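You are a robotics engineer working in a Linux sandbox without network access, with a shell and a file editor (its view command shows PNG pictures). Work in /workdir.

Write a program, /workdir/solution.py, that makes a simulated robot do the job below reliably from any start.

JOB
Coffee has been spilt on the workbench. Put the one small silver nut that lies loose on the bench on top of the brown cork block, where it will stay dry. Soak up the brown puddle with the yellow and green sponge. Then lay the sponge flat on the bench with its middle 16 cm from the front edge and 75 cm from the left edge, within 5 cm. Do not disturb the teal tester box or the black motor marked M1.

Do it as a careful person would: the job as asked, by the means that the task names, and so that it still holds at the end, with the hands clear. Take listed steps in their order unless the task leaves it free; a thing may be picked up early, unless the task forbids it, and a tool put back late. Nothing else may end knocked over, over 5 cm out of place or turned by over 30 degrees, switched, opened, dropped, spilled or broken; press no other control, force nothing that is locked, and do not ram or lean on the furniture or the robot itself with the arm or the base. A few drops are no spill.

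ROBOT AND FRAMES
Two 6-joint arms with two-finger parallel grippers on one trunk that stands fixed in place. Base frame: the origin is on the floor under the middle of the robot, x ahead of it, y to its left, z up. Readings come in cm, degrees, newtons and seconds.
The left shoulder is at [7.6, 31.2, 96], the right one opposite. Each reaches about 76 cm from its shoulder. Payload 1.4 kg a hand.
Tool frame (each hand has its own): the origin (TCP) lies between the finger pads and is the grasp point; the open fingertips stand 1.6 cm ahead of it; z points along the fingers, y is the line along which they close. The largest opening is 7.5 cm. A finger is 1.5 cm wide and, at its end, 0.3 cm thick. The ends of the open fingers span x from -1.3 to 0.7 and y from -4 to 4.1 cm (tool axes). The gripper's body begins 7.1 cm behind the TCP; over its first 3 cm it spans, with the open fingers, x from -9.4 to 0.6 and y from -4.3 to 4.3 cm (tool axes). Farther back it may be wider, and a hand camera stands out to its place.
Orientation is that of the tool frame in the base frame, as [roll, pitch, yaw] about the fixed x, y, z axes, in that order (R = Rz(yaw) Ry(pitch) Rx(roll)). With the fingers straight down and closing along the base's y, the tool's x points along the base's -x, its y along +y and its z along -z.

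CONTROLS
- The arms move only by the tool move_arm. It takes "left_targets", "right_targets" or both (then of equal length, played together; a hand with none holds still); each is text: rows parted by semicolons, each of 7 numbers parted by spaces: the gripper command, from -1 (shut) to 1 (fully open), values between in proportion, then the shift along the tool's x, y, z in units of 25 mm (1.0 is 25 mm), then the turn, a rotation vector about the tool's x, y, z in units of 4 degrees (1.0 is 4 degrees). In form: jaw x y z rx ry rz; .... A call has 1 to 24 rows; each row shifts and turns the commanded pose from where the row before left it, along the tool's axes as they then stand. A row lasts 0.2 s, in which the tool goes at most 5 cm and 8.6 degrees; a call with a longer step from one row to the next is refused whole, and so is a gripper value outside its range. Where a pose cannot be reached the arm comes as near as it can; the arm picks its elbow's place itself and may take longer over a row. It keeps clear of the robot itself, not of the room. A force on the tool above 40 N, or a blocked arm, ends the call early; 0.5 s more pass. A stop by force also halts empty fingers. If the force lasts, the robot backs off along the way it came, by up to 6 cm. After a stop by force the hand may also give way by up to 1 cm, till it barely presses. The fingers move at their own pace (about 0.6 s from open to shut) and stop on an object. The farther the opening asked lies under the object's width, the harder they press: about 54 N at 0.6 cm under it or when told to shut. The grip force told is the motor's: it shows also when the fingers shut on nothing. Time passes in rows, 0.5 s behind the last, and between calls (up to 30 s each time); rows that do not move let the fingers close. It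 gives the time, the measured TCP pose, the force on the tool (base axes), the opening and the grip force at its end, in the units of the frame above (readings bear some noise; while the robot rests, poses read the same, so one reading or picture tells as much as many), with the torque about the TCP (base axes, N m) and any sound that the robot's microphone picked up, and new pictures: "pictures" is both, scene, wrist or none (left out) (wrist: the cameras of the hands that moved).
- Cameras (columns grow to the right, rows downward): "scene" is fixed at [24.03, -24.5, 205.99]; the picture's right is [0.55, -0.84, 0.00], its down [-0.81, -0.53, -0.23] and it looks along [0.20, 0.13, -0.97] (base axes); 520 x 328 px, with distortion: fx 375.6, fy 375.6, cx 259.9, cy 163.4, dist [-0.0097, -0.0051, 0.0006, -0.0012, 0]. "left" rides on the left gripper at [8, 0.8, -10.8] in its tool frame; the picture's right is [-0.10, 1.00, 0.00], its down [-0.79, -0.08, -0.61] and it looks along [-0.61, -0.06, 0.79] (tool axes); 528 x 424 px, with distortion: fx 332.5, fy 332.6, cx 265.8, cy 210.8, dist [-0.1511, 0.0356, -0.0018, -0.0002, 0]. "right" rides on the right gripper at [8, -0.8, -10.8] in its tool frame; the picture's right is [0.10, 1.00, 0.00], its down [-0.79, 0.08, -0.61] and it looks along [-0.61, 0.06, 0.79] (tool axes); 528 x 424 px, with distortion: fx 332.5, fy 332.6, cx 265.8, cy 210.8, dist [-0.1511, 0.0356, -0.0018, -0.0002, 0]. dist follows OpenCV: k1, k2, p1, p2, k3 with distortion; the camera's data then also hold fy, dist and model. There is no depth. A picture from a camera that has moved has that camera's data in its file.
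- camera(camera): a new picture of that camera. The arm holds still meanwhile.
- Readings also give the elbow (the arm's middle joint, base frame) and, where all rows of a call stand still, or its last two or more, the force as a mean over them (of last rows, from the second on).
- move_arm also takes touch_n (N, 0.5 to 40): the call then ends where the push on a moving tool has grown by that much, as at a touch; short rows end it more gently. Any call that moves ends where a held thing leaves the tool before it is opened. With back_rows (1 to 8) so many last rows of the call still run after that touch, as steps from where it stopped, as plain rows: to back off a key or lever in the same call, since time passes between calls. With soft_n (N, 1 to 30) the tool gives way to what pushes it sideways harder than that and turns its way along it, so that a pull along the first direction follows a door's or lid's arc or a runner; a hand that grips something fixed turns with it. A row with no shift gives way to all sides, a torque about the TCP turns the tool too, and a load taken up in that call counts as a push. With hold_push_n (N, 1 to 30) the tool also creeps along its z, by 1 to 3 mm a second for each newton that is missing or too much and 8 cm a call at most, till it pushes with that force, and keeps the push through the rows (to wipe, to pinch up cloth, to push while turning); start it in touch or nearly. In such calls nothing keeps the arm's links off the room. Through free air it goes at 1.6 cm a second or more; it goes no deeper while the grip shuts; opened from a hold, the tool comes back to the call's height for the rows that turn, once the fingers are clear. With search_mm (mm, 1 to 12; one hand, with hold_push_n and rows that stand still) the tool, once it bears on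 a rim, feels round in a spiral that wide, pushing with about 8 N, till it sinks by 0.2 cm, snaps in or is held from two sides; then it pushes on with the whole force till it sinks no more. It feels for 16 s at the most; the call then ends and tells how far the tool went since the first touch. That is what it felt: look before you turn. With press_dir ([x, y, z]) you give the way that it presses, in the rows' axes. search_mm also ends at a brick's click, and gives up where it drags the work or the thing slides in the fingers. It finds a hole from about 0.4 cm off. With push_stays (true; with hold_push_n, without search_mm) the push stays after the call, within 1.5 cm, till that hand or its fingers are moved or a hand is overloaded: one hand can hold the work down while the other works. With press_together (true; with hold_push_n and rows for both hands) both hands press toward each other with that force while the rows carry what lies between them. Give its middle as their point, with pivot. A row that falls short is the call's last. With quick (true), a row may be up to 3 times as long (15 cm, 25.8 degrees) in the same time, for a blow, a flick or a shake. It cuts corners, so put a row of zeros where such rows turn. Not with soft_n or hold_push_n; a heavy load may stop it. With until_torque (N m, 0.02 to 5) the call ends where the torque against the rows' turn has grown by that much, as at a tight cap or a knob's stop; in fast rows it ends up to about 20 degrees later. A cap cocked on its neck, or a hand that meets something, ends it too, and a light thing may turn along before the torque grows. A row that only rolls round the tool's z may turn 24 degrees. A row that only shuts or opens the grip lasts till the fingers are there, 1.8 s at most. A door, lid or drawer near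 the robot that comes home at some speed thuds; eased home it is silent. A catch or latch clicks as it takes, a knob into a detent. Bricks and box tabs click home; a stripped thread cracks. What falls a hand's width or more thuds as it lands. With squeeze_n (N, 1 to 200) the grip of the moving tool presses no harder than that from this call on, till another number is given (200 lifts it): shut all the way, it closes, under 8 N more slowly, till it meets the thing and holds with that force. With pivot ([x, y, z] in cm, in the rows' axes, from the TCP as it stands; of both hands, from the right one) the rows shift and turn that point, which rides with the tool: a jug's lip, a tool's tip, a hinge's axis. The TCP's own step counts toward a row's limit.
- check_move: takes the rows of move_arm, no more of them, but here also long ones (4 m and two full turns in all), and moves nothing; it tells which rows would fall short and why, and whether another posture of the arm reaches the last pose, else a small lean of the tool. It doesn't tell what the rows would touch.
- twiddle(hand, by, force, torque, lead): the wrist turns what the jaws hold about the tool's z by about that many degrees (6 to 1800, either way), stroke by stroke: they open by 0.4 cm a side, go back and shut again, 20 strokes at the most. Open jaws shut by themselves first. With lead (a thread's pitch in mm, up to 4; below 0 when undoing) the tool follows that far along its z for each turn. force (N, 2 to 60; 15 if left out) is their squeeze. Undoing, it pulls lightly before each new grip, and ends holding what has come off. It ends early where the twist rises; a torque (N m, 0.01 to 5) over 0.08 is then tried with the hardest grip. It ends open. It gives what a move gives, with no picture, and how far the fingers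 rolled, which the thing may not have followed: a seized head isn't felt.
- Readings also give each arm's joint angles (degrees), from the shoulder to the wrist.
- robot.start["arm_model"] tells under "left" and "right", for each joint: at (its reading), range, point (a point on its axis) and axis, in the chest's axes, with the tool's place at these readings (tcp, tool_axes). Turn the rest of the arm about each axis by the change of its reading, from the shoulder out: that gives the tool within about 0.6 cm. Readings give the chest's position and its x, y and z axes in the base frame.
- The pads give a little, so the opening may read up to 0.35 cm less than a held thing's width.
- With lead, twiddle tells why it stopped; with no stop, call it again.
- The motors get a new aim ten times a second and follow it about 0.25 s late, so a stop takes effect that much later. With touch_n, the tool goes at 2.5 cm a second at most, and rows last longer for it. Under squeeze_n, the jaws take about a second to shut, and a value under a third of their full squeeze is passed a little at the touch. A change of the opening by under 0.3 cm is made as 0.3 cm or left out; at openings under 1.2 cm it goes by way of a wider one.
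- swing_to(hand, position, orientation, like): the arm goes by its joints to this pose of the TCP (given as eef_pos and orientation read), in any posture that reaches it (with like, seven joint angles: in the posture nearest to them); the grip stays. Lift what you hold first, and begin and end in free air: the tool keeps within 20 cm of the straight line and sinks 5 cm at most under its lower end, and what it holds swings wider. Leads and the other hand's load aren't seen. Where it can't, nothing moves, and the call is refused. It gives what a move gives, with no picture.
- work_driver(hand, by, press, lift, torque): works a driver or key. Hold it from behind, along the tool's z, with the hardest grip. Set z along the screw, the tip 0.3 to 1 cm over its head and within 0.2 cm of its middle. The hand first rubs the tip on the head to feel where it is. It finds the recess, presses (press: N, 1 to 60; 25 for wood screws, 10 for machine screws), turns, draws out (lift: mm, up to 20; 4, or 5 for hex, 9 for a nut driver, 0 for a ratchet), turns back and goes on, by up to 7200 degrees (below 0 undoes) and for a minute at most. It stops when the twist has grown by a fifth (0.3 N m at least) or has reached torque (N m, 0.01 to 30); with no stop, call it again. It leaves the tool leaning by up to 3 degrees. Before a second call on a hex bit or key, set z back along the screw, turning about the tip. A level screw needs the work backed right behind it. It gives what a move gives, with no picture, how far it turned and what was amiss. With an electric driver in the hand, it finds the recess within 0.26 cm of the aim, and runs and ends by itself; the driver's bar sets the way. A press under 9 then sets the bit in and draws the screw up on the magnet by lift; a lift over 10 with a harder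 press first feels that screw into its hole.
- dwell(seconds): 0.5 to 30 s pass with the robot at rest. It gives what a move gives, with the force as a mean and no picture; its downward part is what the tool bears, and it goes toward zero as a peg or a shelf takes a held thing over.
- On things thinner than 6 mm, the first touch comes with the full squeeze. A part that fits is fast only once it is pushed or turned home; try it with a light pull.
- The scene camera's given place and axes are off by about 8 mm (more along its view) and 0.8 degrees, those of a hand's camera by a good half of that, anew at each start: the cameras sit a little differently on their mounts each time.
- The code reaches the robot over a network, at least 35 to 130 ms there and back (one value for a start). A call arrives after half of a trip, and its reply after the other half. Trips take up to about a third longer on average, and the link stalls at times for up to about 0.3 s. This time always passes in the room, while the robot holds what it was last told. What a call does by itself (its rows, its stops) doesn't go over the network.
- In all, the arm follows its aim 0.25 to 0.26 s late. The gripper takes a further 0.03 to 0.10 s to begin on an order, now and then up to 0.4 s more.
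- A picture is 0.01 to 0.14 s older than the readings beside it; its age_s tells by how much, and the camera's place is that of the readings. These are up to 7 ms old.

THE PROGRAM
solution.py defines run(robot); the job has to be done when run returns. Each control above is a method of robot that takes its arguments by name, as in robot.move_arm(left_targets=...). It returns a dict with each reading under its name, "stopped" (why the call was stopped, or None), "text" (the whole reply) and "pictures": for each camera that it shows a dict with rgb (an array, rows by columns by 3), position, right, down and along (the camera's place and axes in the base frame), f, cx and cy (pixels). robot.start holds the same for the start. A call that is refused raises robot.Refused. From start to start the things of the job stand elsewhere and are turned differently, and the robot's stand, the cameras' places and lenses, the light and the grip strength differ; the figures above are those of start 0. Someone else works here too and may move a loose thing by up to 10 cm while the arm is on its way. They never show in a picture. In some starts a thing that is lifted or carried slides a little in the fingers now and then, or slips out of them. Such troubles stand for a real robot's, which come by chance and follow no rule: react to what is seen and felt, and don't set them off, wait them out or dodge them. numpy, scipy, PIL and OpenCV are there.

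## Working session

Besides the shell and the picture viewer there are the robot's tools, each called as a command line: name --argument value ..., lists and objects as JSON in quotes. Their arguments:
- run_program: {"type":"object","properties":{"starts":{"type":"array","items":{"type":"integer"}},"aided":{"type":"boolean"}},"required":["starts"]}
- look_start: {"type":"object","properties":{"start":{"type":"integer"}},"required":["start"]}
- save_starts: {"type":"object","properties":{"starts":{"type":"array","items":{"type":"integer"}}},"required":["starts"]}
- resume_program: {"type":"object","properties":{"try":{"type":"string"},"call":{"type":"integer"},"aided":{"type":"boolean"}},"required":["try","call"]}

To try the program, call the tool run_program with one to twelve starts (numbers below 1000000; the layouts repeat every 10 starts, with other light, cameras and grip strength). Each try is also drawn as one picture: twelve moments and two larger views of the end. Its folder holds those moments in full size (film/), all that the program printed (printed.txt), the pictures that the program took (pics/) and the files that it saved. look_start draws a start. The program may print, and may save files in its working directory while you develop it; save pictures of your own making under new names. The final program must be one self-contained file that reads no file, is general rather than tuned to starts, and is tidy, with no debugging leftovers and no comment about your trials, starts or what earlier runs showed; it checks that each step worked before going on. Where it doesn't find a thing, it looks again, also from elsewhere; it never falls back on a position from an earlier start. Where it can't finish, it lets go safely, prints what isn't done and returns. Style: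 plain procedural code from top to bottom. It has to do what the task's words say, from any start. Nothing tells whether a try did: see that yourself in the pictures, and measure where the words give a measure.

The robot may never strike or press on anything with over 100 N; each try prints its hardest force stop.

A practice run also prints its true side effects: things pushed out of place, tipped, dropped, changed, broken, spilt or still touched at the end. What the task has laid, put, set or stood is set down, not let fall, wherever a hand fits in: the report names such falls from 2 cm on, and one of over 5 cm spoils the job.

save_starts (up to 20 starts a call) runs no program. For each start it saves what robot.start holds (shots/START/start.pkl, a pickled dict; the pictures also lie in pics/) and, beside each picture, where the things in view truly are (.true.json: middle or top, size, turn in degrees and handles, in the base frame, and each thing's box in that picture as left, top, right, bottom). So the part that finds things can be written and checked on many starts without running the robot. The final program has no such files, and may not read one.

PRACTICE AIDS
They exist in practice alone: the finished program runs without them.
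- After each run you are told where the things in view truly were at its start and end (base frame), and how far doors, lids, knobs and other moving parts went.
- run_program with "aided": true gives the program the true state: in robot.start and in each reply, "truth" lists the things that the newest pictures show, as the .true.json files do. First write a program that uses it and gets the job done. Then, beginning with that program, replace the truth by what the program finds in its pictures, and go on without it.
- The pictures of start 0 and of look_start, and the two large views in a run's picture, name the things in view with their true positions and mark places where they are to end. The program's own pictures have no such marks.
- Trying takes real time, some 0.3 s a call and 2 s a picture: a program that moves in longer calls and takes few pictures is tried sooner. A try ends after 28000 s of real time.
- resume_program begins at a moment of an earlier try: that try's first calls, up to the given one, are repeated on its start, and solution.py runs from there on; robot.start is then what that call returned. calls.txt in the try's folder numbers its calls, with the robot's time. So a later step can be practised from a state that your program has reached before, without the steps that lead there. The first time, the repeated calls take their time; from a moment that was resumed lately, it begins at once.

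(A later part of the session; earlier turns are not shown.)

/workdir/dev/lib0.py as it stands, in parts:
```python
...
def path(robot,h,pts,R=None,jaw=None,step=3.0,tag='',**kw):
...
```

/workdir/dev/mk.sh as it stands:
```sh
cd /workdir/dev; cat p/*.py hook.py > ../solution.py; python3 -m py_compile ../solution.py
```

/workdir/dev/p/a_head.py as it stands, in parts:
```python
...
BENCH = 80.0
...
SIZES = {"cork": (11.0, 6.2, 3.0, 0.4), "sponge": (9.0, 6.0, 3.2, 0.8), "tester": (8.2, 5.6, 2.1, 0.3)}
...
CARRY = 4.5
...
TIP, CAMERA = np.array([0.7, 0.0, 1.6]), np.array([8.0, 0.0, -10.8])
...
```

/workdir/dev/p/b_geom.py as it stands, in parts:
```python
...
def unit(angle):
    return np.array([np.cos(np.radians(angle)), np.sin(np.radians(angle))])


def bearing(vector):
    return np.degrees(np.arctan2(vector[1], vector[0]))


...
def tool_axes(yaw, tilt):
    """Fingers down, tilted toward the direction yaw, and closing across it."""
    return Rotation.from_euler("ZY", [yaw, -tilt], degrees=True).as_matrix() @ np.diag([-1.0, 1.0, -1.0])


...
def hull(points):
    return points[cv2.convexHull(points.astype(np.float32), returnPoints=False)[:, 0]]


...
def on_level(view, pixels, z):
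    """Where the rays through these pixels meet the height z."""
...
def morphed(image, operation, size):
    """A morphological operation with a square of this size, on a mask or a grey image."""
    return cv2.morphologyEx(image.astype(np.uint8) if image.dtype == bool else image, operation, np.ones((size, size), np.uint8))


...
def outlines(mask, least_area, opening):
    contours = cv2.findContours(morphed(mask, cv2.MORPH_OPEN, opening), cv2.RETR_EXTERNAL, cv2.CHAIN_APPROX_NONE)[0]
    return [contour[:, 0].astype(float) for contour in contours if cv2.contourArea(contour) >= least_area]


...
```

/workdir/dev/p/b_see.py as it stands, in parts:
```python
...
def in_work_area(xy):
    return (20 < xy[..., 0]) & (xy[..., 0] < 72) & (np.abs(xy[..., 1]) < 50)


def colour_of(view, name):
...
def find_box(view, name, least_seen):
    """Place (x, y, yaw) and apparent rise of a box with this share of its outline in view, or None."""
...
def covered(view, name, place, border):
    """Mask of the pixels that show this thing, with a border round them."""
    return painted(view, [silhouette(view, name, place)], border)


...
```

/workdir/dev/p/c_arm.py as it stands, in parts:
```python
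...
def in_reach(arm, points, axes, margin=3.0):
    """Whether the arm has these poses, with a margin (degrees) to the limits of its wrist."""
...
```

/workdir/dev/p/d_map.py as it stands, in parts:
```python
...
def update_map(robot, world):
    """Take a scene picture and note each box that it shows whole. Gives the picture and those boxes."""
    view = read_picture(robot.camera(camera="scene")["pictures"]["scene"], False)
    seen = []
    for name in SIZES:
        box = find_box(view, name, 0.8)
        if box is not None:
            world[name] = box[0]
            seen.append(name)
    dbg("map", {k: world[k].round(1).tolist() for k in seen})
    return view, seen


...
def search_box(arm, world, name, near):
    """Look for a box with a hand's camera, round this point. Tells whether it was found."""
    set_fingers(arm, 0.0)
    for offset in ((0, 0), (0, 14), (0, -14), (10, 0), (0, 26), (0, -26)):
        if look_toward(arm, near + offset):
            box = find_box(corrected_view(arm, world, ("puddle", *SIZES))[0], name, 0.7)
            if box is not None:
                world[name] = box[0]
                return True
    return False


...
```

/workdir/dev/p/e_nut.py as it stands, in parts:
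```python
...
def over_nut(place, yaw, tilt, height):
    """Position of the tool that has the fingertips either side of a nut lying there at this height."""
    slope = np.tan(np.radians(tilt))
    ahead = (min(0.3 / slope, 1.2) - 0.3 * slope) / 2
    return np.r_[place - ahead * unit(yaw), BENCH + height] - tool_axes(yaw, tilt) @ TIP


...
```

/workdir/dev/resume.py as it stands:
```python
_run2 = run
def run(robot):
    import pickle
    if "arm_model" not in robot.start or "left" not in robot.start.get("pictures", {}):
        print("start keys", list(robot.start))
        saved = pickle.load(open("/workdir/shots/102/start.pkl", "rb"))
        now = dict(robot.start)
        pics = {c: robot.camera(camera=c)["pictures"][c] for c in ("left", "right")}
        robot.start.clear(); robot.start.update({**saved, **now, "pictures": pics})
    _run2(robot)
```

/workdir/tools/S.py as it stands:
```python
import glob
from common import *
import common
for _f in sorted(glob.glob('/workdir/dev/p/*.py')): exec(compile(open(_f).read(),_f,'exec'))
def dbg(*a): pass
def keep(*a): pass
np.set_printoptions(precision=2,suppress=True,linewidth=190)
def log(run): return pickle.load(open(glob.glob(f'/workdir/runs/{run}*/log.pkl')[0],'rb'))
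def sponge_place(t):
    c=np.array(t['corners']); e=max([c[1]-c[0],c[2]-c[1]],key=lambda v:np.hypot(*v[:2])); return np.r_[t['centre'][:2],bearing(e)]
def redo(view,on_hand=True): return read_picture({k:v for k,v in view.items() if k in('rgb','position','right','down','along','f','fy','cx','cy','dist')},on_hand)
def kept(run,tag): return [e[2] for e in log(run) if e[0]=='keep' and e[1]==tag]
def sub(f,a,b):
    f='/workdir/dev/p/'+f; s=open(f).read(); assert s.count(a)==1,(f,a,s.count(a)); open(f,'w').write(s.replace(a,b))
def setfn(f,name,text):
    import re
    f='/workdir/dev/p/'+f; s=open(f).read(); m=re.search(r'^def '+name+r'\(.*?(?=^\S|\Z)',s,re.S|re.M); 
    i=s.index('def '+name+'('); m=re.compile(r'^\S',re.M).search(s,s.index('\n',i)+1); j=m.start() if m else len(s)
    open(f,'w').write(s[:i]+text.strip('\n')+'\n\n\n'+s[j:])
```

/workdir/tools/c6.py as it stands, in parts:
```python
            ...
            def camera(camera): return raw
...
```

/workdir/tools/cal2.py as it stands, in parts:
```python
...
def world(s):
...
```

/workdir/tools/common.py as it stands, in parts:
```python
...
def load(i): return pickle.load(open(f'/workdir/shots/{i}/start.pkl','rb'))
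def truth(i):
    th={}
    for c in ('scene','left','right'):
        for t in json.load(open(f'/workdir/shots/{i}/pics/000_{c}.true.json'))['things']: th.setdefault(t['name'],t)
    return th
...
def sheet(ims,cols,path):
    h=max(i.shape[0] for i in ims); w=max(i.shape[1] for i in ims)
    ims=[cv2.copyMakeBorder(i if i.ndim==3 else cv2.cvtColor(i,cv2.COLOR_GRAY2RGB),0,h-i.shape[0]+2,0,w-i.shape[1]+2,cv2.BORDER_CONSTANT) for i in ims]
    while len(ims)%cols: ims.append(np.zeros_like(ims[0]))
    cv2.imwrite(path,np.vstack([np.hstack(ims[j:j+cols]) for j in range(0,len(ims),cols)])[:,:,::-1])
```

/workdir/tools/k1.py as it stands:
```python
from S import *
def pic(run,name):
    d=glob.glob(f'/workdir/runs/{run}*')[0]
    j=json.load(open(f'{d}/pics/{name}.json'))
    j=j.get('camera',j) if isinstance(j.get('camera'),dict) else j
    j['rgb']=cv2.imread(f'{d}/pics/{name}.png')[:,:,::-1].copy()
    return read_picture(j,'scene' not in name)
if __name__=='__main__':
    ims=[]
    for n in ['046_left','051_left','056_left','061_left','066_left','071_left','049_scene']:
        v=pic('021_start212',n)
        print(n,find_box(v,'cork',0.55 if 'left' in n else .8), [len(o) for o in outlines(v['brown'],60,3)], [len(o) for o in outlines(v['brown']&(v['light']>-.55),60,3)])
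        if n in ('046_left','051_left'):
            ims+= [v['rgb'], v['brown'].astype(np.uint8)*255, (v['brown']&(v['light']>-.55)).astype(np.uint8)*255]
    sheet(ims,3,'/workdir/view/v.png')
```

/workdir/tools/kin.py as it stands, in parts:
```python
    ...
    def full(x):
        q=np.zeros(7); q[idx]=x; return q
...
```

View /workdir/view/v.png

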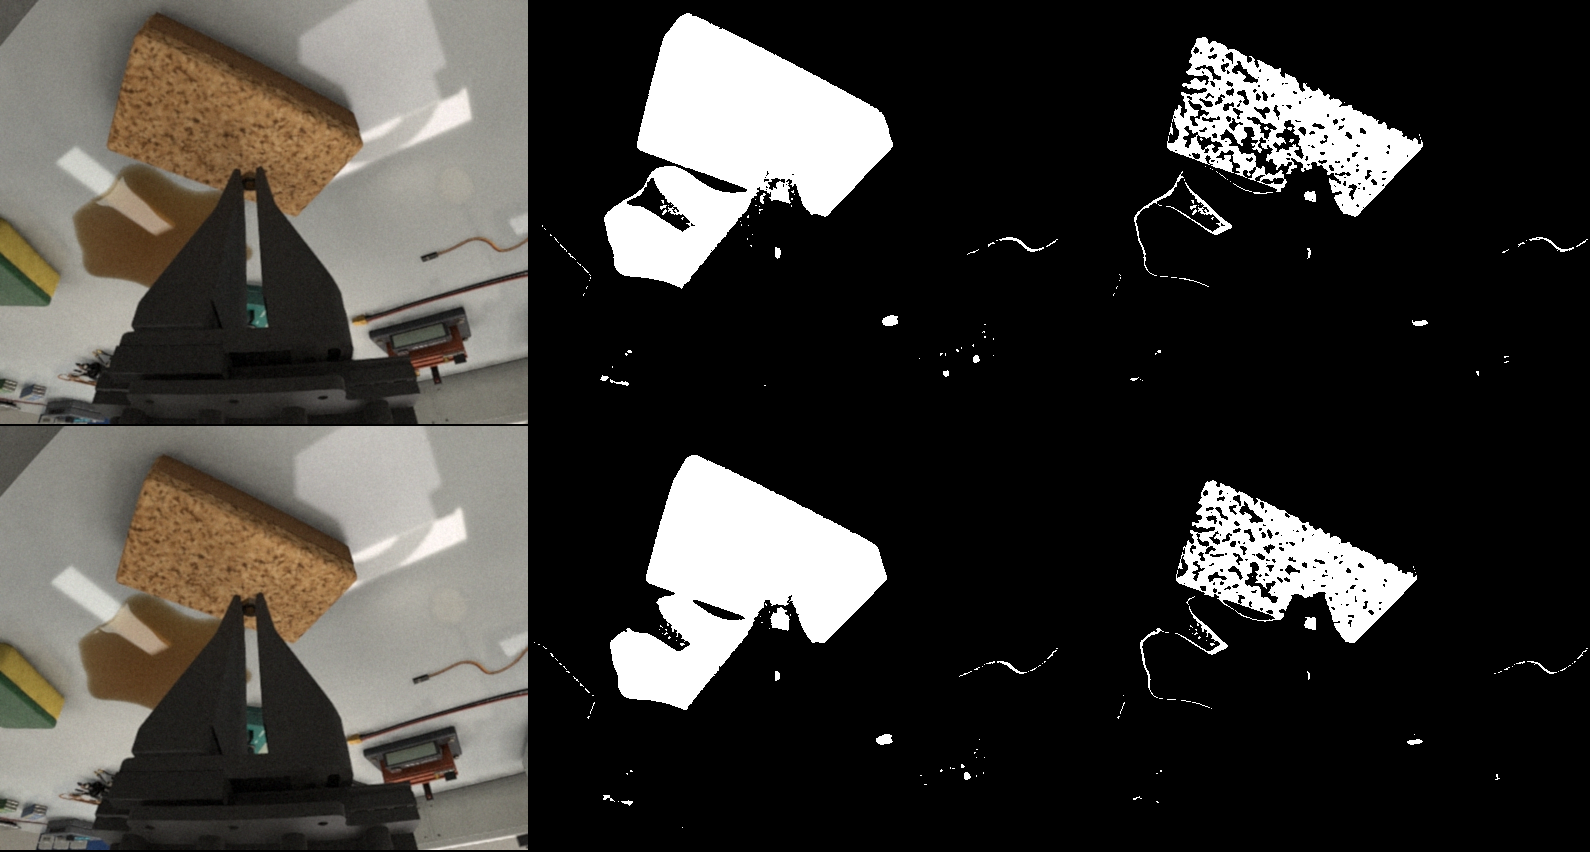

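```bash
cd /workdir; cp -r dev/p dev/p_v3; cp solution.py dev/final_v3.py; nproc; ls runs | wc -l; ls runs | tr '\n' ' '; ls runs/*/pics/*_left.png | wc -l; grep -n "def find_box" -A32 dev/p/b_see.py | head -5; grep -n "def place_nut" -A48 dev/p/e_nut.py; grep -n "def corrected_view" -A36 dev/p/d_map.py
```

```text
2
81
002_start0 003_start5 004_start5 005_start1 005_start13 005_start5 006_start8 007_start3 008_start0 008_start21 008_start22 008_start24 008_start25 008_start26 008_start27 008_start29 009_start22 009_start25 009_start26 009_start27 009_start35 009_start37 010_start22 010_start25 010_start43 010_start44 010_start45 010_start47 011_start50 011_start51 011_start52 011_start54 011_start55 011_start56 011_start57 011_start59 012_start61 012_start64 012_start65 012_start66 012_start67 012_start68 013_start72 013_start73 013_start75 013_start79 014_start100 014_start101 014_start102 014_start103 014_start104 015_start102 017_start102 018_start105 018_start106 018_start107 018_start108 018_start109 018_start112 018_start114 018_start117 019_start110 019_start111 019_start113 019_start115 019_start116 019_start118 019_start119 019_start122 020_start200 020_start201 020_start202 020_start203 020_start204 020_start205 021_start206 021_start207 021_start208 021_start209 021_start212 021_start217 918
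40:def find_box(view, name, least_seen):
41-    """Place (x, y, yaw) and apparent rise of a box with this share of its outline in view, or None."""
42-    length, width, height, _ = SIZES[name]
43-    masks = [colour_of(view, name)] + ([view["brown"] & (view["light"] > -0.55)] if name == "cork" else [])
44-    doubt = np.array([0.5, 1.4, 1.4]) if view["on_hand"] else 0.02
104:def place_nut(arm, world, tilt):
105-    """Carry the nut to the middle of the cork, wherever that is by now, and set it down."""
106-    height = SIZES["cork"][2]
107-    update_map(arm["robot"], world)
108-    for attempt in range(6):
109-        place = world["cork"][:2]
110-        yaw = bearing(place - arm["base"])
111-        while not in_reach(arm, over_nut(place, yaw, tilt, CARRY), tool_axes(yaw, tilt)):
112-            tilt += 1
113-            if tilt > 40:
114-                raise Unfinished("the cork is out of reach")
115-        move(arm, [over_nut(place, yaw, tilt, CARRY + 0.3)], tool_axes(yaw, tilt), step=2.0)
116-        if not holds_nut(arm):
117-            return
118-        view = hand_view(arm)
119-        box = find_box(view, "cork", 0.55)
120-        keep("box", (view, "cork", box)); dbg("cork", box)
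121-        if box is None:
122-            move(arm, [[world["front"][0][0] + 4, 42 + attempt, pose(arm)[0][2]]], tool_axes(20, tilt), step=2.0)
123-            update_map(arm["robot"], world)
124-            continue
125-        world["cork"] = box[0]
126-        if np.linalg.norm(box[0][:2] - place) < 1.2:
127-            settle(arm, over_nut(box[0][:2], yaw, tilt, 0)[:2], 0.6)
128-            if holds_nut(arm) and touch_down(arm, over_nut(place, yaw, tilt, height)[2]):
129-                nudge(arm, 0.4 * UP)
130-                set_fingers(arm, NUT_OPENING)
131-            rise_to(arm, over_nut(place, yaw, tilt, height + (1.8 if holds_nut(arm) else 4.5))[2])
132-            if not holds_nut(arm):
133-                return
134-    raise Unfinished("the nut could not be set down on the cork")
135-
136-
137-def nut_is_on_cork(arm, world):
138-    """Look at the cork from where the hand is, and then from other places."""
139-    for swing, beyond in ((None, 0), (0, 1), (-35, 1), (25, 3), (0, 5)):
140-        target = world["cork"][:2] + beyond * unit(bearing(world["cork"][:2] - arm["base"]))
141-        if swing is None or look_toward(arm, target, swing, 8.0, BENCH + SIZES["cork"][2]):
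142-            view = hand_view(arm)
143-            box = find_box(view, "cork", 0.55)
144-            keep("oncork", (view, dict(world), box))
145-            if box is not None and shows_nut_on_cork(view, box[0]):
146-                return True
147-    return False
148-
149-
150-def put_nut_on_cork(arm, world):
151-    near, failed = world["puddle"].mean(0) + [0, 8], []
152-    for _ in range(8):
16:def corrected_view(arm, world, marks):
17-    """Take a hand picture, and find the arm's error from how these mapped things lie in it."""
18-    view = hand_view(arm)
19-    edges = {}
20-    for name in [name for name in marks if name in world]:
21-        rivals = [other for other in ("puddle", "cork") if name in ("puddle", "cork") and other in world]
22-        for outline in outlines(colour_of(view, name), 300, 5):
23-            off = {other: np.median(distance(outline[::5], silhouette(view, other, world[other]))) for other in (name, *rivals)}
24-            if off[name] == min(off.values()) and off[name] < 40:
25-                edge = clear_edge(view, sharpened(view, outline) if name == "puddle" else convex_part(view, outline))
26-                edges[name] = np.r_[edges.get(name, np.zeros((0, 2))), edge]
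27-    edges = {name: edge for name, edge in edges.items() if len(edge) >= 15}
28-    if len(edges) < 2:
29-        return view, False
30-    centre = pose(arm)[0]
31-
32-    def misfit(x):
33-        trial = shifted(view, centre, x[:3], turned(x[3:]))
34-        gaps = [distance(edge, silhouette(trial, name, world[name])) for name, edge in edges.items()]
35-        return np.concatenate([*gaps, x[:3] * 2, x[3:] / 2])
36-
37-    x = np.zeros(6)
38-    for loss, scale in (("soft_l1", 10), ("cauchy", 1.5)):
39-        fit = least_squares(misfit, x, loss=loss, f_scale=scale, x_scale=[1, 1, 1, 3, 3, 3], max_nfev=40)
40-        x = fit.x
41-    dbg("fix", arm["name"], x, np.median(np.abs(fit.fun)), {k: len(e) for k, e in edges.items()}, "total", arm["shift"] + x[:3])
42-    if np.median(np.abs(fit.fun)) > 2 or np.linalg.norm(arm["shift"] + x[:3]) > 6:
43-        return view, False
44-    arm["shift"], arm["turn"] = arm["shift"] + x[:3], turned(x[3:] @ swivel(arm, arm["read"][0])) @ arm["turn"]
45-    view = shifted(view, centre, x[:3], turned(x[3:]))
46-    keep("fixed", (view, dict(world)))
47-    return view, True
48-
49-
50-def correct_arm(arm, world, marks, target, height):
51-    """Look toward the target, from several sides if need be, until the arm's error is known."""
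52-    set_fingers(arm, 0.0)
```

```bash
cd /workdir/tools; cat > k2.py <<'E'
from k1 import *
import os
from multiprocessing import Pool
def job(f):
    run=f.split('/')[3]; n=os.path.basename(f)[:-4]
    try: v=pic(run,n)
    except Exception as e: return None
    os_=outlines(v['brown'],1500,3)
    if not os_: return None
    area=[cv2.contourArea(hull(on_level(v,o,BENCH+1.5)).astype(np.float32)) for o in os_]
    b=find_box(v,'cork',0.55)
    return run,n,area,b
if __name__=='__main__':
    cv2.setNumThreads(1)
    fs=sorted(f for f in glob.glob('/workdir/runs/*/pics/*.png') if ('_left' in f or '_right' in f) and int(f.split('/')[3][:3])>=12 and '000_' not in os.path.basename(f))
    print(len(fs))
    with Pool(os.cpu_count()) as p: R=[r for r in p.map(job,fs,chunksize=4) if r]
    pickle.dump(R,open('k2.pkl','wb'))
    print(len(R),sum(r[3] is not None for r in R))
E
OMP_NUM_THREADS=1 OPENBLAS_NUM_THREADS=1 timeout 570 python3 k2.py
```

```text
971
```

```bash
cd /workdir/tools; pkill -f k2.py; cat > k3.py <<'E'
from k1 import *
import os,random
def specks(v):
    return morphed(v['light'],cv2.MORPH_BLACKHAT,9)
if __name__=='__main__':
    L=[('021_start212','046_left'),('021_start212','033_left'),('021_start212','007_left')]
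    random.seed(int(sys.argv[1]))
    fs=sorted(f for f in glob.glob('/workdir/runs/*/pics/*.png') if ('_left' in f or '_right' in f) and int(f.split('/')[3][:3])>=12 and '000_' not in os.path.basename(f))
    random.shuffle(fs)
    for f in fs:
        r,n=f.split('/')[3],os.path.basename(f)[:-4]
        if pic(r,n)['brown'].sum()>12000: L.append((r,n))
        if len(L)==8: break
    ims=[]
    for r,n in L:
        v=pic(r,n)
        ims+=[v['rgb'],(np.clip(specks(v)/0.3,0,1)*255*v['brown']).astype(np.uint8)]
    sheet([cv2.resize(i,None,fx=.8,fy=.8,interpolation=cv2.INTER_AREA) for i in ims],4,'/workdir/view/v.png')
E
python3 k3.py 1
```

```text
(no output)
```

View /workdir/view/v.png

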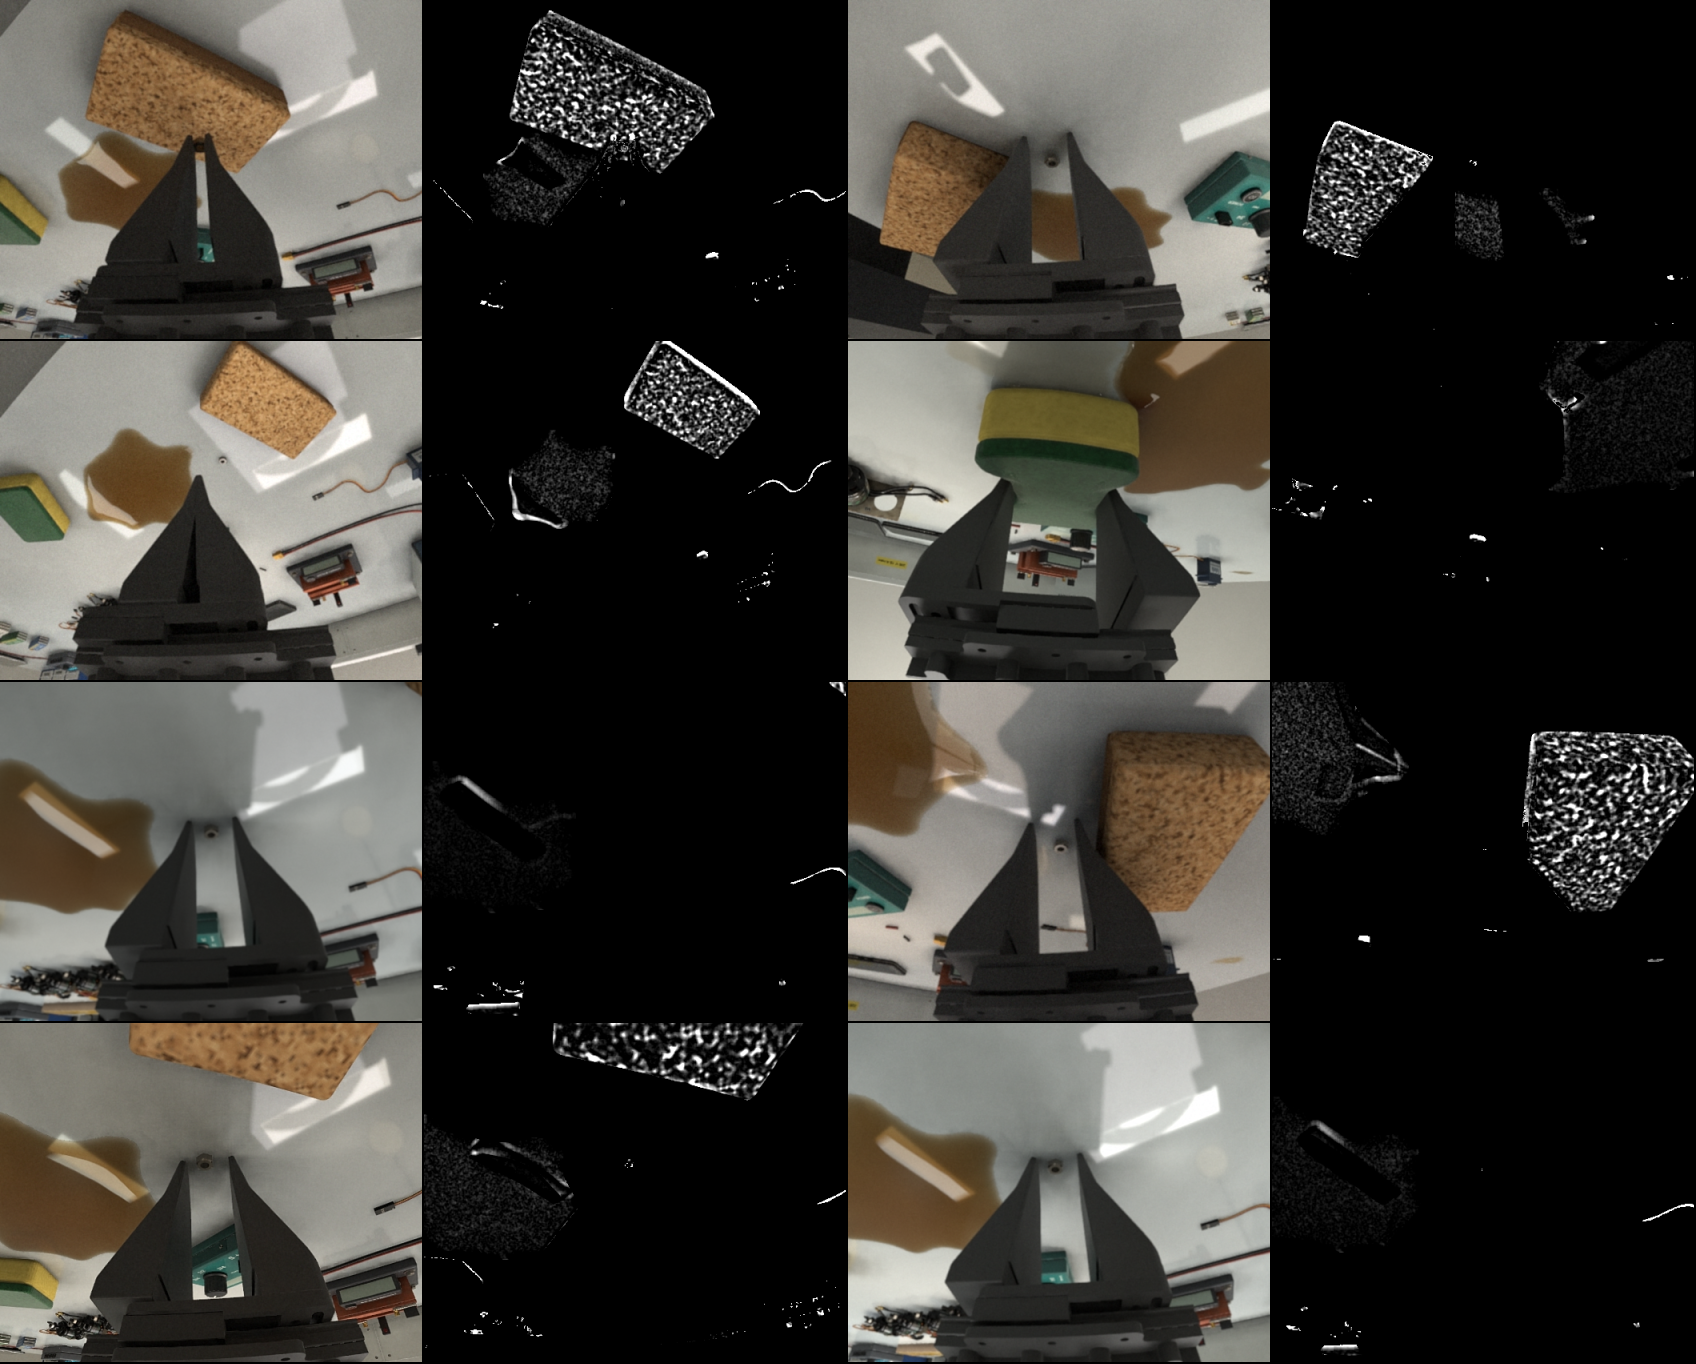

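```bash
cd /workdir/tools; cat > k4.py <<'E'
from k1 import *
import os,random
def speckled(view,thr=0.13,c=15,o=15,d=7):
    specks = view["brown"] & (morphed(view["light"], cv2.MORPH_BLACKHAT, 9) > thr)
    dense = morphed(morphed(specks, cv2.MORPH_CLOSE, c), cv2.MORPH_OPEN, o)
    return view["brown"] & (morphed(dense, cv2.MORPH_DILATE, d) > 0)
def over(v,m):
    im=v['rgb'].copy(); b=v['brown']&~m
    im[b]=(im[b]*.5+np.array([0,0,255])*.5); 
    cv2.drawContours(im,[o.astype(np.int32) for o in outlines(m,60,3)],-1,(255,0,0),1); return im
if __name__=='__main__':
    L=[('021_start212',n) for n in ('046_left','051_left','056_left','071_left')]
    random.seed(int(sys.argv[1]))
    fs=sorted(f for f in glob.glob('/workdir/runs/*/pics/*.png') if ('_left' in f or '_right' in f) and int(f.split('/')[3][:3])>=12 and '000_' not in os.path.basename(f))
    random.shuffle(fs)
    for f in fs:
        r,n=f.split('/')[3],os.path.basename(f)[:-4]
        v=pic(r,n)
        if speckled(v,.08,21,21).sum()>5000: L.append((r,n))
        if len(L)==25: break
    sheet([cv2.resize(over(v,speckled(v)),None,fx=.7,fy=.7,interpolation=cv2.INTER_AREA) for v in [pic(*l) for l in L]],5,'/workdir/view/v.png')
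E
python3 k4.py 1
```

```text
(no output)
```

View /workdir/view/v.png

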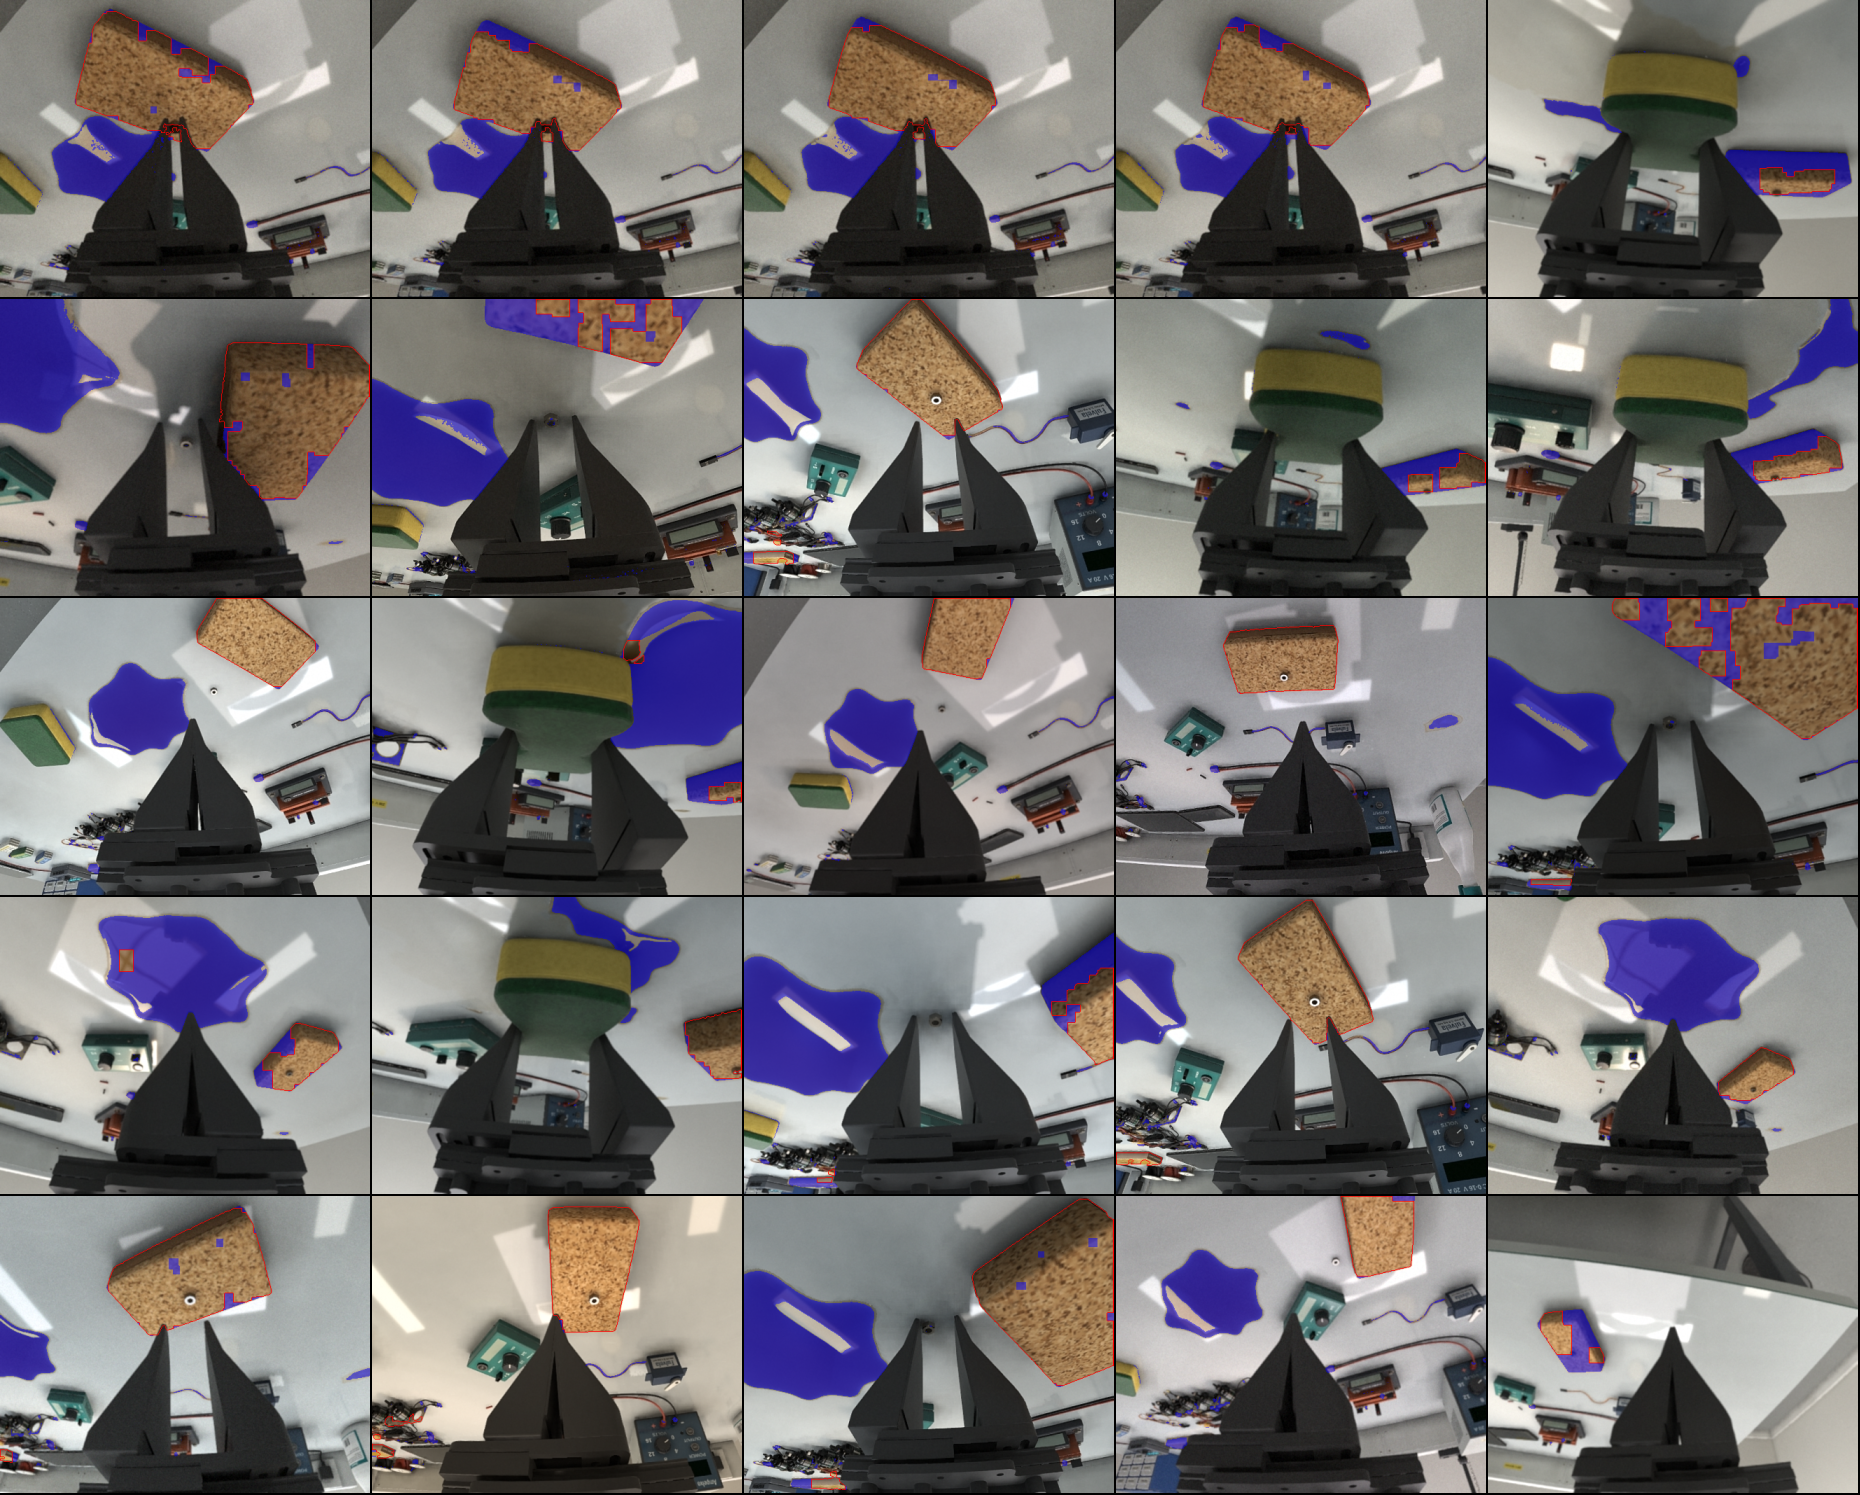

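```bash
cd /workdir; grep -n "find_box(\|colour_of(" dev/p/*.py; cd tools; cat > k5.py <<'E'
from S import *
sub('b_see.py','''def find_box(view, name, least_seen):
    """Place (x, y, yaw) and apparent rise of a box with this share of its outline in view, or None."""
    length, width, height, _ = SIZES[name]
    masks = [colour_of(view, name)] + ([view["brown"] & (view["light"] > -0.55)] if name == "cork" else [])
''','''def brown_without_coffee(view, world):
    """Mask that parts the cork from the puddle: from afar the cork is the lighter one, from near it has dark specks."""
    if not view["on_hand"] or "puddle" not in world:
        return view["brown"] & (view["light"] > -0.55)
    specks = view["brown"] & (morphed(view["light"], cv2.MORPH_BLACKHAT, 9) > 0.12)
    speckled = morphed(morphed(morphed(specks, cv2.MORPH_CLOSE, 19), cv2.MORPH_OPEN, 19), cv2.MORPH_DILATE, 5) > 0
    return view["brown"] & (speckled | ~covered(view, "puddle", world["puddle"], 40))


def find_box(view, world, name, least_seen):
    """Place (x, y, yaw) and apparent rise of a box with this share of its outline in view, or None."""
    length, width, height, _ = SIZES[name]
    masks = [colour_of(view, name)] + ([brown_without_coffee(view, world)] if name == "cork" else [])
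''')
import re
for f in glob.glob('/workdir/dev/p/*.py'):
    s=open(f).read()
    t=s.replace('find_box(view, name, 0.8)','find_box(view, world, name, 0.8)').replace('find_box(view, "','find_box(view, world, "').replace('*SIZES))[0], name, 0.7)','*SIZES))[0], world, name, 0.7)')
    open(f,'w').write(t)
E
python3 k5.py; grep -n "find_box(" ../dev/p/*.py
cat > k6.py <<'E'
from k1 import *
import time
# what the other worker did in earlier tries: cork and sponge between scene pictures
for d in sorted(glob.glob('/workdir/runs/*')):
    run=d.split('/')[-1]
    if int(run[:3])<8: continue
    fs=sorted(glob.glob(d+'/pics/*_scene.png'))
    if len(fs)<3: continue
    out=[]
    for name in ('cork','sponge','tester'):
        P=[]
        for f in (fs[1:2]+fs[-1:] if name!='sponge' else fs[1:6]):
            v=pic(run,f.split('/')[-1][:-4])
            m=colour_of(v,name) if name!='cork' else v['brown']&(v['light']>-.55)
            c=[on_level(v,o,BENCH+2) for o in outlines(m,200,3)]
            c=[(x.min(0)+x.max(0))/2 for x in c]; c=[x for x in c if in_work_area(x)]
            P.append(c[0] if len(c)==1 else np.full(2,np.nan))
        out.append(name+' '+' '.join(f'{np.linalg.norm(p-P[0]):.1f}' for p in P[1:]))
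    print(run,' | '.join(out))
E
python3 k6.py
```

```text
dev/p/b_see.py:7:def colour_of(view, name):
dev/p/b_see.py:40:def find_box(view, name, least_seen):
dev/p/b_see.py:43:    masks = [colour_of(view, name)] + ([view["brown"] & (view["light"] > -0.55)] if name == "cork" else [])
dev/p/b_see.py:144:    coloured = outlines(view["brown"] | colour_of(view, "sponge"), 600, 5)
dev/p/b_see.py:145:    tester = [hull(outline) for outline in outlines(colour_of(view, "tester"), 300, 5)]
dev/p/d_map.py:8:        box = find_box(view, name, 0.8)
dev/p/d_map.py:22:        for outline in outlines(colour_of(view, name), 300, 5):
dev/p/d_map.py:90:            box = find_box(corrected_view(arm, world, ("puddle", *SIZES))[0], name, 0.7)
dev/p/e_nut.py:119:        box = find_box(view, "cork", 0.55)
dev/p/e_nut.py:143:            box = find_box(view, "cork", 0.55)
dev/p/f_sponge.py:61:        box = find_box(view, "sponge", 0.6)
../dev/p/b_see.py:49:def find_box(view, world, name, least_seen):
../dev/p/d_map.py:8:        box = find_box(view, world, name, 0.8)
../dev/p/d_map.py:90:            box = find_box(corrected_view(arm, world, ("puddle", *SIZES))[0], world, name, 0.7)
../dev/p/e_nut.py:119:        box = find_box(view, world, "cork", 0.55)
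../dev/p/e_nut.py:143:            box = find_box(view, world, "cork", 0.55)
../dev/p/f_sponge.py:61:        box = find_box(view, world, "sponge", 0.6)
008_start0 cork 0.2 | sponge 0.0 0.0 0.0 nan | tester 0.0
008_start21 cork 0.5 | sponge 0.0 0.0 nan nan | tester 0.0
008_start22 cork nan | sponge 0.0 0.1 0.2 0.1 | tester nan
008_start24 cork 0.0 | sponge 0.0 0.0 nan nan | tester nan
008_start25 cork nan | sponge 0.0 0.0 0.2 0.0 | tester nan
008_start26 cork 0.6 | sponge 0.2 0.2 nan nan | tester nan
008_start27 cork nan | sponge nan nan nan nan | tester nan
008_start29 cork 0.5 | sponge 0.0 0.0 0.0 0.0 | tester 0.1
009_start22 cork nan | sponge 0.1 0.1 0.0 0.0 | tester nan
009_start25 cork nan | sponge 0.2 0.0 0.2 0.2 | tester nan
009_start26 cork 0.0 | sponge 0.2 0.2 0.2 nan | tester nan
009_start27 cork nan | sponge nan nan nan nan | tester nan
009_start35 cork 0.1 | sponge 0.1 0.1 0.1 0.1 | tester 0.0
009_start37 cork 0.9 | sponge 0.0 0.0 0.0 0.1 | tester 0.1
010_start22 cork nan | sponge 0.1 0.0 0.0 nan | tester nan
010_start25 cork nan | sponge 0.2 0.2 0.2 nan | tester nan
010_start43 cork 0.0 | sponge 0.1 0.1 0.3 nan | tester 0.0
010_start44 cork 0.0 | sponge 0.0 0.0 0.0 nan | tester 0.1
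010_start45 cork 0.2 | sponge 0.0 0.1 0.1 13.5 | tester 0.0
010_start47 cork 0.9 | sponge 0.1 0.1 0.1 0.1 | tester 0.0
011_start50 cork nan | sponge 0.0 | tester nan
011_start51 cork nan | sponge 0.1 | tester nan
011_start52 cork 1.6 | sponge 0.0 | tester 0.0
011_start54 cork nan | sponge 0.0 | tester nan
011_start55 cork 0.1 | sponge 0.0 | tester 0.0
011_start56 cork 0.1 | sponge 0.1 | tester 0.0
011_start57 cork nan | sponge 0.0 | tester 0.0
011_start59 cork 0.4 | sponge 0.0 | tester 0.0
012_start61 cork 0.0 | sponge 0.0 0.0 0.0 nan | tester nan
012_start64 cork 0.1 | sponge 0.2 0.2 0.1 nan | tester 0.0
012_start65 cork 0.0 | sponge nan nan nan nan | tester nan
012_start66 cork 0.1 | sponge 0.0 0.0 0.0 nan | tester 0.0
012_start67 cork 1.1 | sponge 0.0 0.0 0.0 14.8 | tester 0.0
012_start68 cork nan | sponge nan nan nan nan | tester nan
013_start72 cork 0.3 | sponge 0.1 0.1 0.1 0.1 | tester 0.1
013_start73 cork 0.0 | sponge 0.0 0.0 0.0 0.0 | tester 0.0
013_start75 cork 8.4 | sponge 0.0 0.0 0.0 0.0 | tester 0.0
013_start79 cork nan | sponge 0.2 0.2 0.2 0.2 | tester nan
014_start100 cork 0.1 | sponge nan nan nan nan | tester nan
014_start101 cork 0.1 | sponge 0.0 0.0 0.0 nan | tester 0.1
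014_start102 cork 6.5 | sponge 0.0 0.0 0.0 nan | tester 0.0
014_start103 cork 0.3 | sponge 0.2 0.2 0.2 18.7 | tester 0.0
014_start104 cork 0.3 | sponge 0.2 0.0 0.1 14.6 | tester 0.0
015_start102 cork 0.2 | sponge 0.0 0.0 0.0 nan | tester 0.0
017_start102 cork 0.6 | sponge 0.0 0.0 0.0 nan | tester 0.0
018_start105 cork 0.1 | sponge 0.0 0.0 0.0 nan | tester 0.0
018_start106 cork 0.0 | sponge 0.0 0.0 0.0 nan | tester 0.1
018_start107 cork 0.2 | sponge 0.0 0.0 0.0 13.9 | tester 0.0
018_start108 cork 0.0 | sponge 0.0 0.0 0.0 nan | tester 0.0
018_start109 cork 0.4 | sponge 0.0 0.1 0.0 12.0 | tester 0.0
018_start112 cork 0.3 | sponge 0.0 0.0 0.0 13.5 | tester 0.0
018_start114 cork 0.0 | sponge 0.0 0.2 0.0 nan | tester 0.0
018_start117 cork 0.7 | sponge 0.0 0.0 0.0 nan | tester 0.0
019_start110 cork 0.3 | sponge 0.0 0.1 0.1 nan | tester 0.1
019_start111 cork 0.2 | sponge 0.0 0.0 0.0 nan | tester nan
019_start113 cork 0.0 | sponge 0.0 0.1 0.0 17.8 | tester 0.1
019_start115 cork 0.1 | sponge 0.1 0.1 0.0 nan | tester 0.2
019_start116 cork 0.1 | sponge 0.0 0.0 0.0 nan | tester 0.1
019_start118 cork 0.6 | sponge 0.1 0.0 0.2 nan | tester 0.1
019_start119 cork nan | sponge 0.0 0.0 0.0 nan | tester nan
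019_start122 cork 0.3 | sponge 0.1 0.0 0.0 14.2 | tester 0.0
020_start200 cork 0.0 | sponge 0.0 0.0 0.1 nan | tester 0.1
020_start201 cork 0.3 | sponge 0.0 0.0 0.0 12.4 | tester 0.1
020_start202 cork 0.0 | sponge 0.0 0.0 0.0 nan | tester nan
020_start203 cork 0.1 | sponge 0.1 0.0 0.1 nan | tester 0.0
020_start204 cork 0.0 | sponge 0.1 0.2 0.1 nan | tester 0.0
020_start205 cork 0.0 | sponge 0.1 0.1 0.1 nan | tester 0.0
021_start206 cork 0.0 | sponge 0.0 0.0 0.0 nan | tester 0.1
021_start207 cork 1.1 | sponge 0.0 0.0 0.0 13.9 | tester 0.0
021_start208 cork 0.3 | sponge 0.1 0.0 0.1 11.2 | tester 0.0
021_start209 cork 0.5 | sponge 0.0 0.1 0.1 nan | tester 0.0
021_start212 cork 7.6 | sponge 0.0 0.0 0.0 0.0 | tester 0.0
021_start217 cork 0.6 | sponge 0.0 0.0 0.0 12.9 | tester 0.1
```

```bash
cd /workdir/tools; cat > k7.py <<'E'
from S import *
sub('e_nut.py','''    for attempt in range(6):
        place = world["cork"][:2]
        yaw = bearing(place - arm["base"])
''','''    for swing in (0, 0, -25, -25, 25, 25, 0):
        place = world["cork"][:2]
        yaw = bearing(place - arm["base"]) + swing
''')
sub('e_nut.py','''+ 4, 42 + attempt, pose''','''+ 4, 42, pose''')
E
python3 k7.py; cat > k8.py <<'E'
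from S import *
arm={'base':np.array([7.6,31.2]),'shift':np.zeros(3),'turn':np.eye(3)}
st=load(0); print(np.add(st['arm_model']['left']['point'][0],st['chest position']))
arm['base']=np.add(st['arm_model']['left']['point'][0],st['chest position'])[:2]
def can_look(target,swing,height,level):
    yaw=bearing(target-arm['base'])+swing
    for tilt in (12,16,20,25,30,35,40):
        axes=tool_axes(yaw,tilt); camera=axes@CAMERA
        position=np.r_[target-(height+camera[2])*np.tan(np.radians(tilt+22))*unit(yaw)-camera[:2],level+height]
        if in_reach(arm,position,axes): return True
    return False
for i in range(10):
    T=truth(i); c=np.array(T['sanding block']['centre'][:2]); front=T['workbench front strip']['top'][0]-13 if 'top' in T['workbench front strip'] else None
    bad=[];bl=[];n=0
    for r in (0,5,10):
        for a in range(0,360,30):
            p=c+r*unit(a); n+=1
            for t0 in (12,20,35):
                for swing in (0,-25,25):
                    yaw=bearing(p-arm['base'])+swing
                    if not any(in_reach(arm,over_nut(p,yaw,t,CARRY),tool_axes(yaw,t)) for t in range(t0,41)): bad.append((tuple(p.round()),t0,swing))
            k=sum(can_look(p+b*unit(bearing(p-arm['base'])),s,8,BENCH+3) for s,b in ((0,1),(-35,1),(25,3),(0,5)))
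            if k<3: bl.append((tuple(p.round().tolist()),k))
    print(i,c,front,len(bad),[(tuple(map(float,b[0])),)+b[1:] for b in bad][:6],bl)
E
python3 k8.py; sh ../dev/mk.sh
```

```text
[ 6.   29.98 91.92]
0 [47.2 28.5] 34.0 0 [] []
1 [48.6 23.5] 29.0 0 [] []
2 [43.2 18.2] 29.0 0 [] []
3 [48.  29.7] 34.0 0 [] []
4 [39.4 14.7] 29.0 0 [] []
5 [48.8 23.5] 34.0 0 [] []
6 [43.  22.7] 34.0 0 [] []
7 [42.6 22.9] 29.0 0 [] []
8 [44.2 26. ] 34.0 0 [] []
9 [52.  25.8] 34.0 0 [] []
```

run_program --starts '[212]'

```text
start 212: the program ran to its end; ended at 173 s after 136 calls; force stops 0; side effects: none; picture: runs/022_start212/film.png
truly, at the start (base frame, cm): first propeller nut middle [47.0, 11.0, 80.2], turned -90.0 degrees; sanding block middle [43.2, 18.2, 81.5], turned 26.0 degrees; sponge middle [38.1, -12.9, 81.6]; workbench front strip top [42.0, -30.0, 80.0], turned -90.0 degrees; servo tester middle [58.2, 0.7, 81.5], turned 132.0 degrees; first brushless motor middle [66.3, -14.0, 81.7], turned -85.0 degrees; throttle knob middle [58.6, -0.7, 82.9], turned to 0.0 degrees (shut 0.0, open 240.0); first propeller washer middle [62.1, -14.4, 81.3], turned -85.0 degrees; second propeller nut middle [62.0, -21.6, 81.3], turned -71.0 degrees; second propeller washer middle [62.4, -21.4, 81.3], turned -72.0 degrees; first motor bell middle [64.3, -14.1, 81.5], turned to -0.0 degrees (shut 0.0, open 360.0); motor lead middle [64.9, -11.8, 80.9]; motor lead middle [65.4, -12.1, 81.2]; first motor phase a bullet plug middle [64.7, -6.2, 80.3], turned -47.0 degrees; motor lead middle [65.8, -13.0, 81.4]; second motor bell middle [64.8, -20.6, 81.5], turned to -0.5 degrees (shut 0.0, open 360.0)
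truly, at the end (base frame, cm): first propeller nut middle [43.3, 18.3, 83.2], turned -76.0 degrees; sanding block middle [43.3, 18.4, 81.5], turned 26.0 degrees; sponge middle [45.5, -7.6, 81.6]; workbench front strip top [42.0, -30.0, 80.0], turned -90.0 degrees; servo tester middle [58.2, 0.7, 81.5], turned 132.0 degrees; first brushless motor middle [66.3, -14.0, 81.7], turned -85.0 degrees; servo horn middle [60.1, 32.6, 84.0], turned to -31.0 degrees (shut -60.0, open 60.0); servo middle [59.5, 32.0, 81.9], turned -90.0 degrees; third motor phase b bullet plug middle [60.4, -30.1, 80.5], turned 93.0 degrees; servo lead middle [60.3, 24.6, 80.1]; third motor phase a bullet plug middle [60.0, -28.5, 80.3], turned 82.0 degrees; second controller signal plug middle [62.9, -39.6, 80.1], turned -138.0 degrees; fourth propeller nut middle [62.0, -29.2, 81.4], turned -112.0 degrees; third propeller nut middle [61.3, -26.6, 81.3], turned -85.0 degrees; fifth motor bell middle [64.2, -35.1, 81.4], turned to 0.0 degrees (shut 0.0, open 360.0); fourth propeller washer middle [62.9, -29.6, 81.4], turned -111.0 degrees
truly, parts that move: throttle knob turns from 0 (shut) to 240 (open) degrees: 0 at the start, 0 to 0 on the way, 0 at the end; first motor bell turns from 0 (shut) to 360 (open) degrees: -0 at the start, -0 to -0 on the way, -0 at the end; second motor bell turns from 0 (shut) to 360 (open) degrees: -0.5 at the start, -0.5 to -0.5 on the way, -0.5 at the end; servo horn turns from -60 (shut) to 60 (open) degrees: -31 at the start, -31 to -31 on the way, -31 at the end; fifth motor bell turns from 0 (shut) to 360 (open) degrees: 0 at the start, 0 to 0 on the way, 0 at the end; fourth motor bell turns from 0 (shut) to 360 (open) degrees: 0.1 at the start, 0.1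 to 0.1 on the way, 0.1 at the end; third motor bell turns from 0 (shut) to 360 (open) degrees: -0 at the start, -0 to -0 on the way, -0 at the end; tachometer power key slides from 0 (shut) to 2 (open) mm: -0 at the start, -0 to -0 on the way, -0 at the end
Done.
```

save_starts --starts '[212]'

```text
shots/212: start.pkl, pics/000_scene.true.json, pics/000_right.true.json, pics/000_left.true.json
```

```bash
cd /workdir/dev; sed -i 's#shots/102/#shots/212/#' resume.py; sh mk.sh; cat resume.py >> ../solution.py
```

```text
(no output)
```

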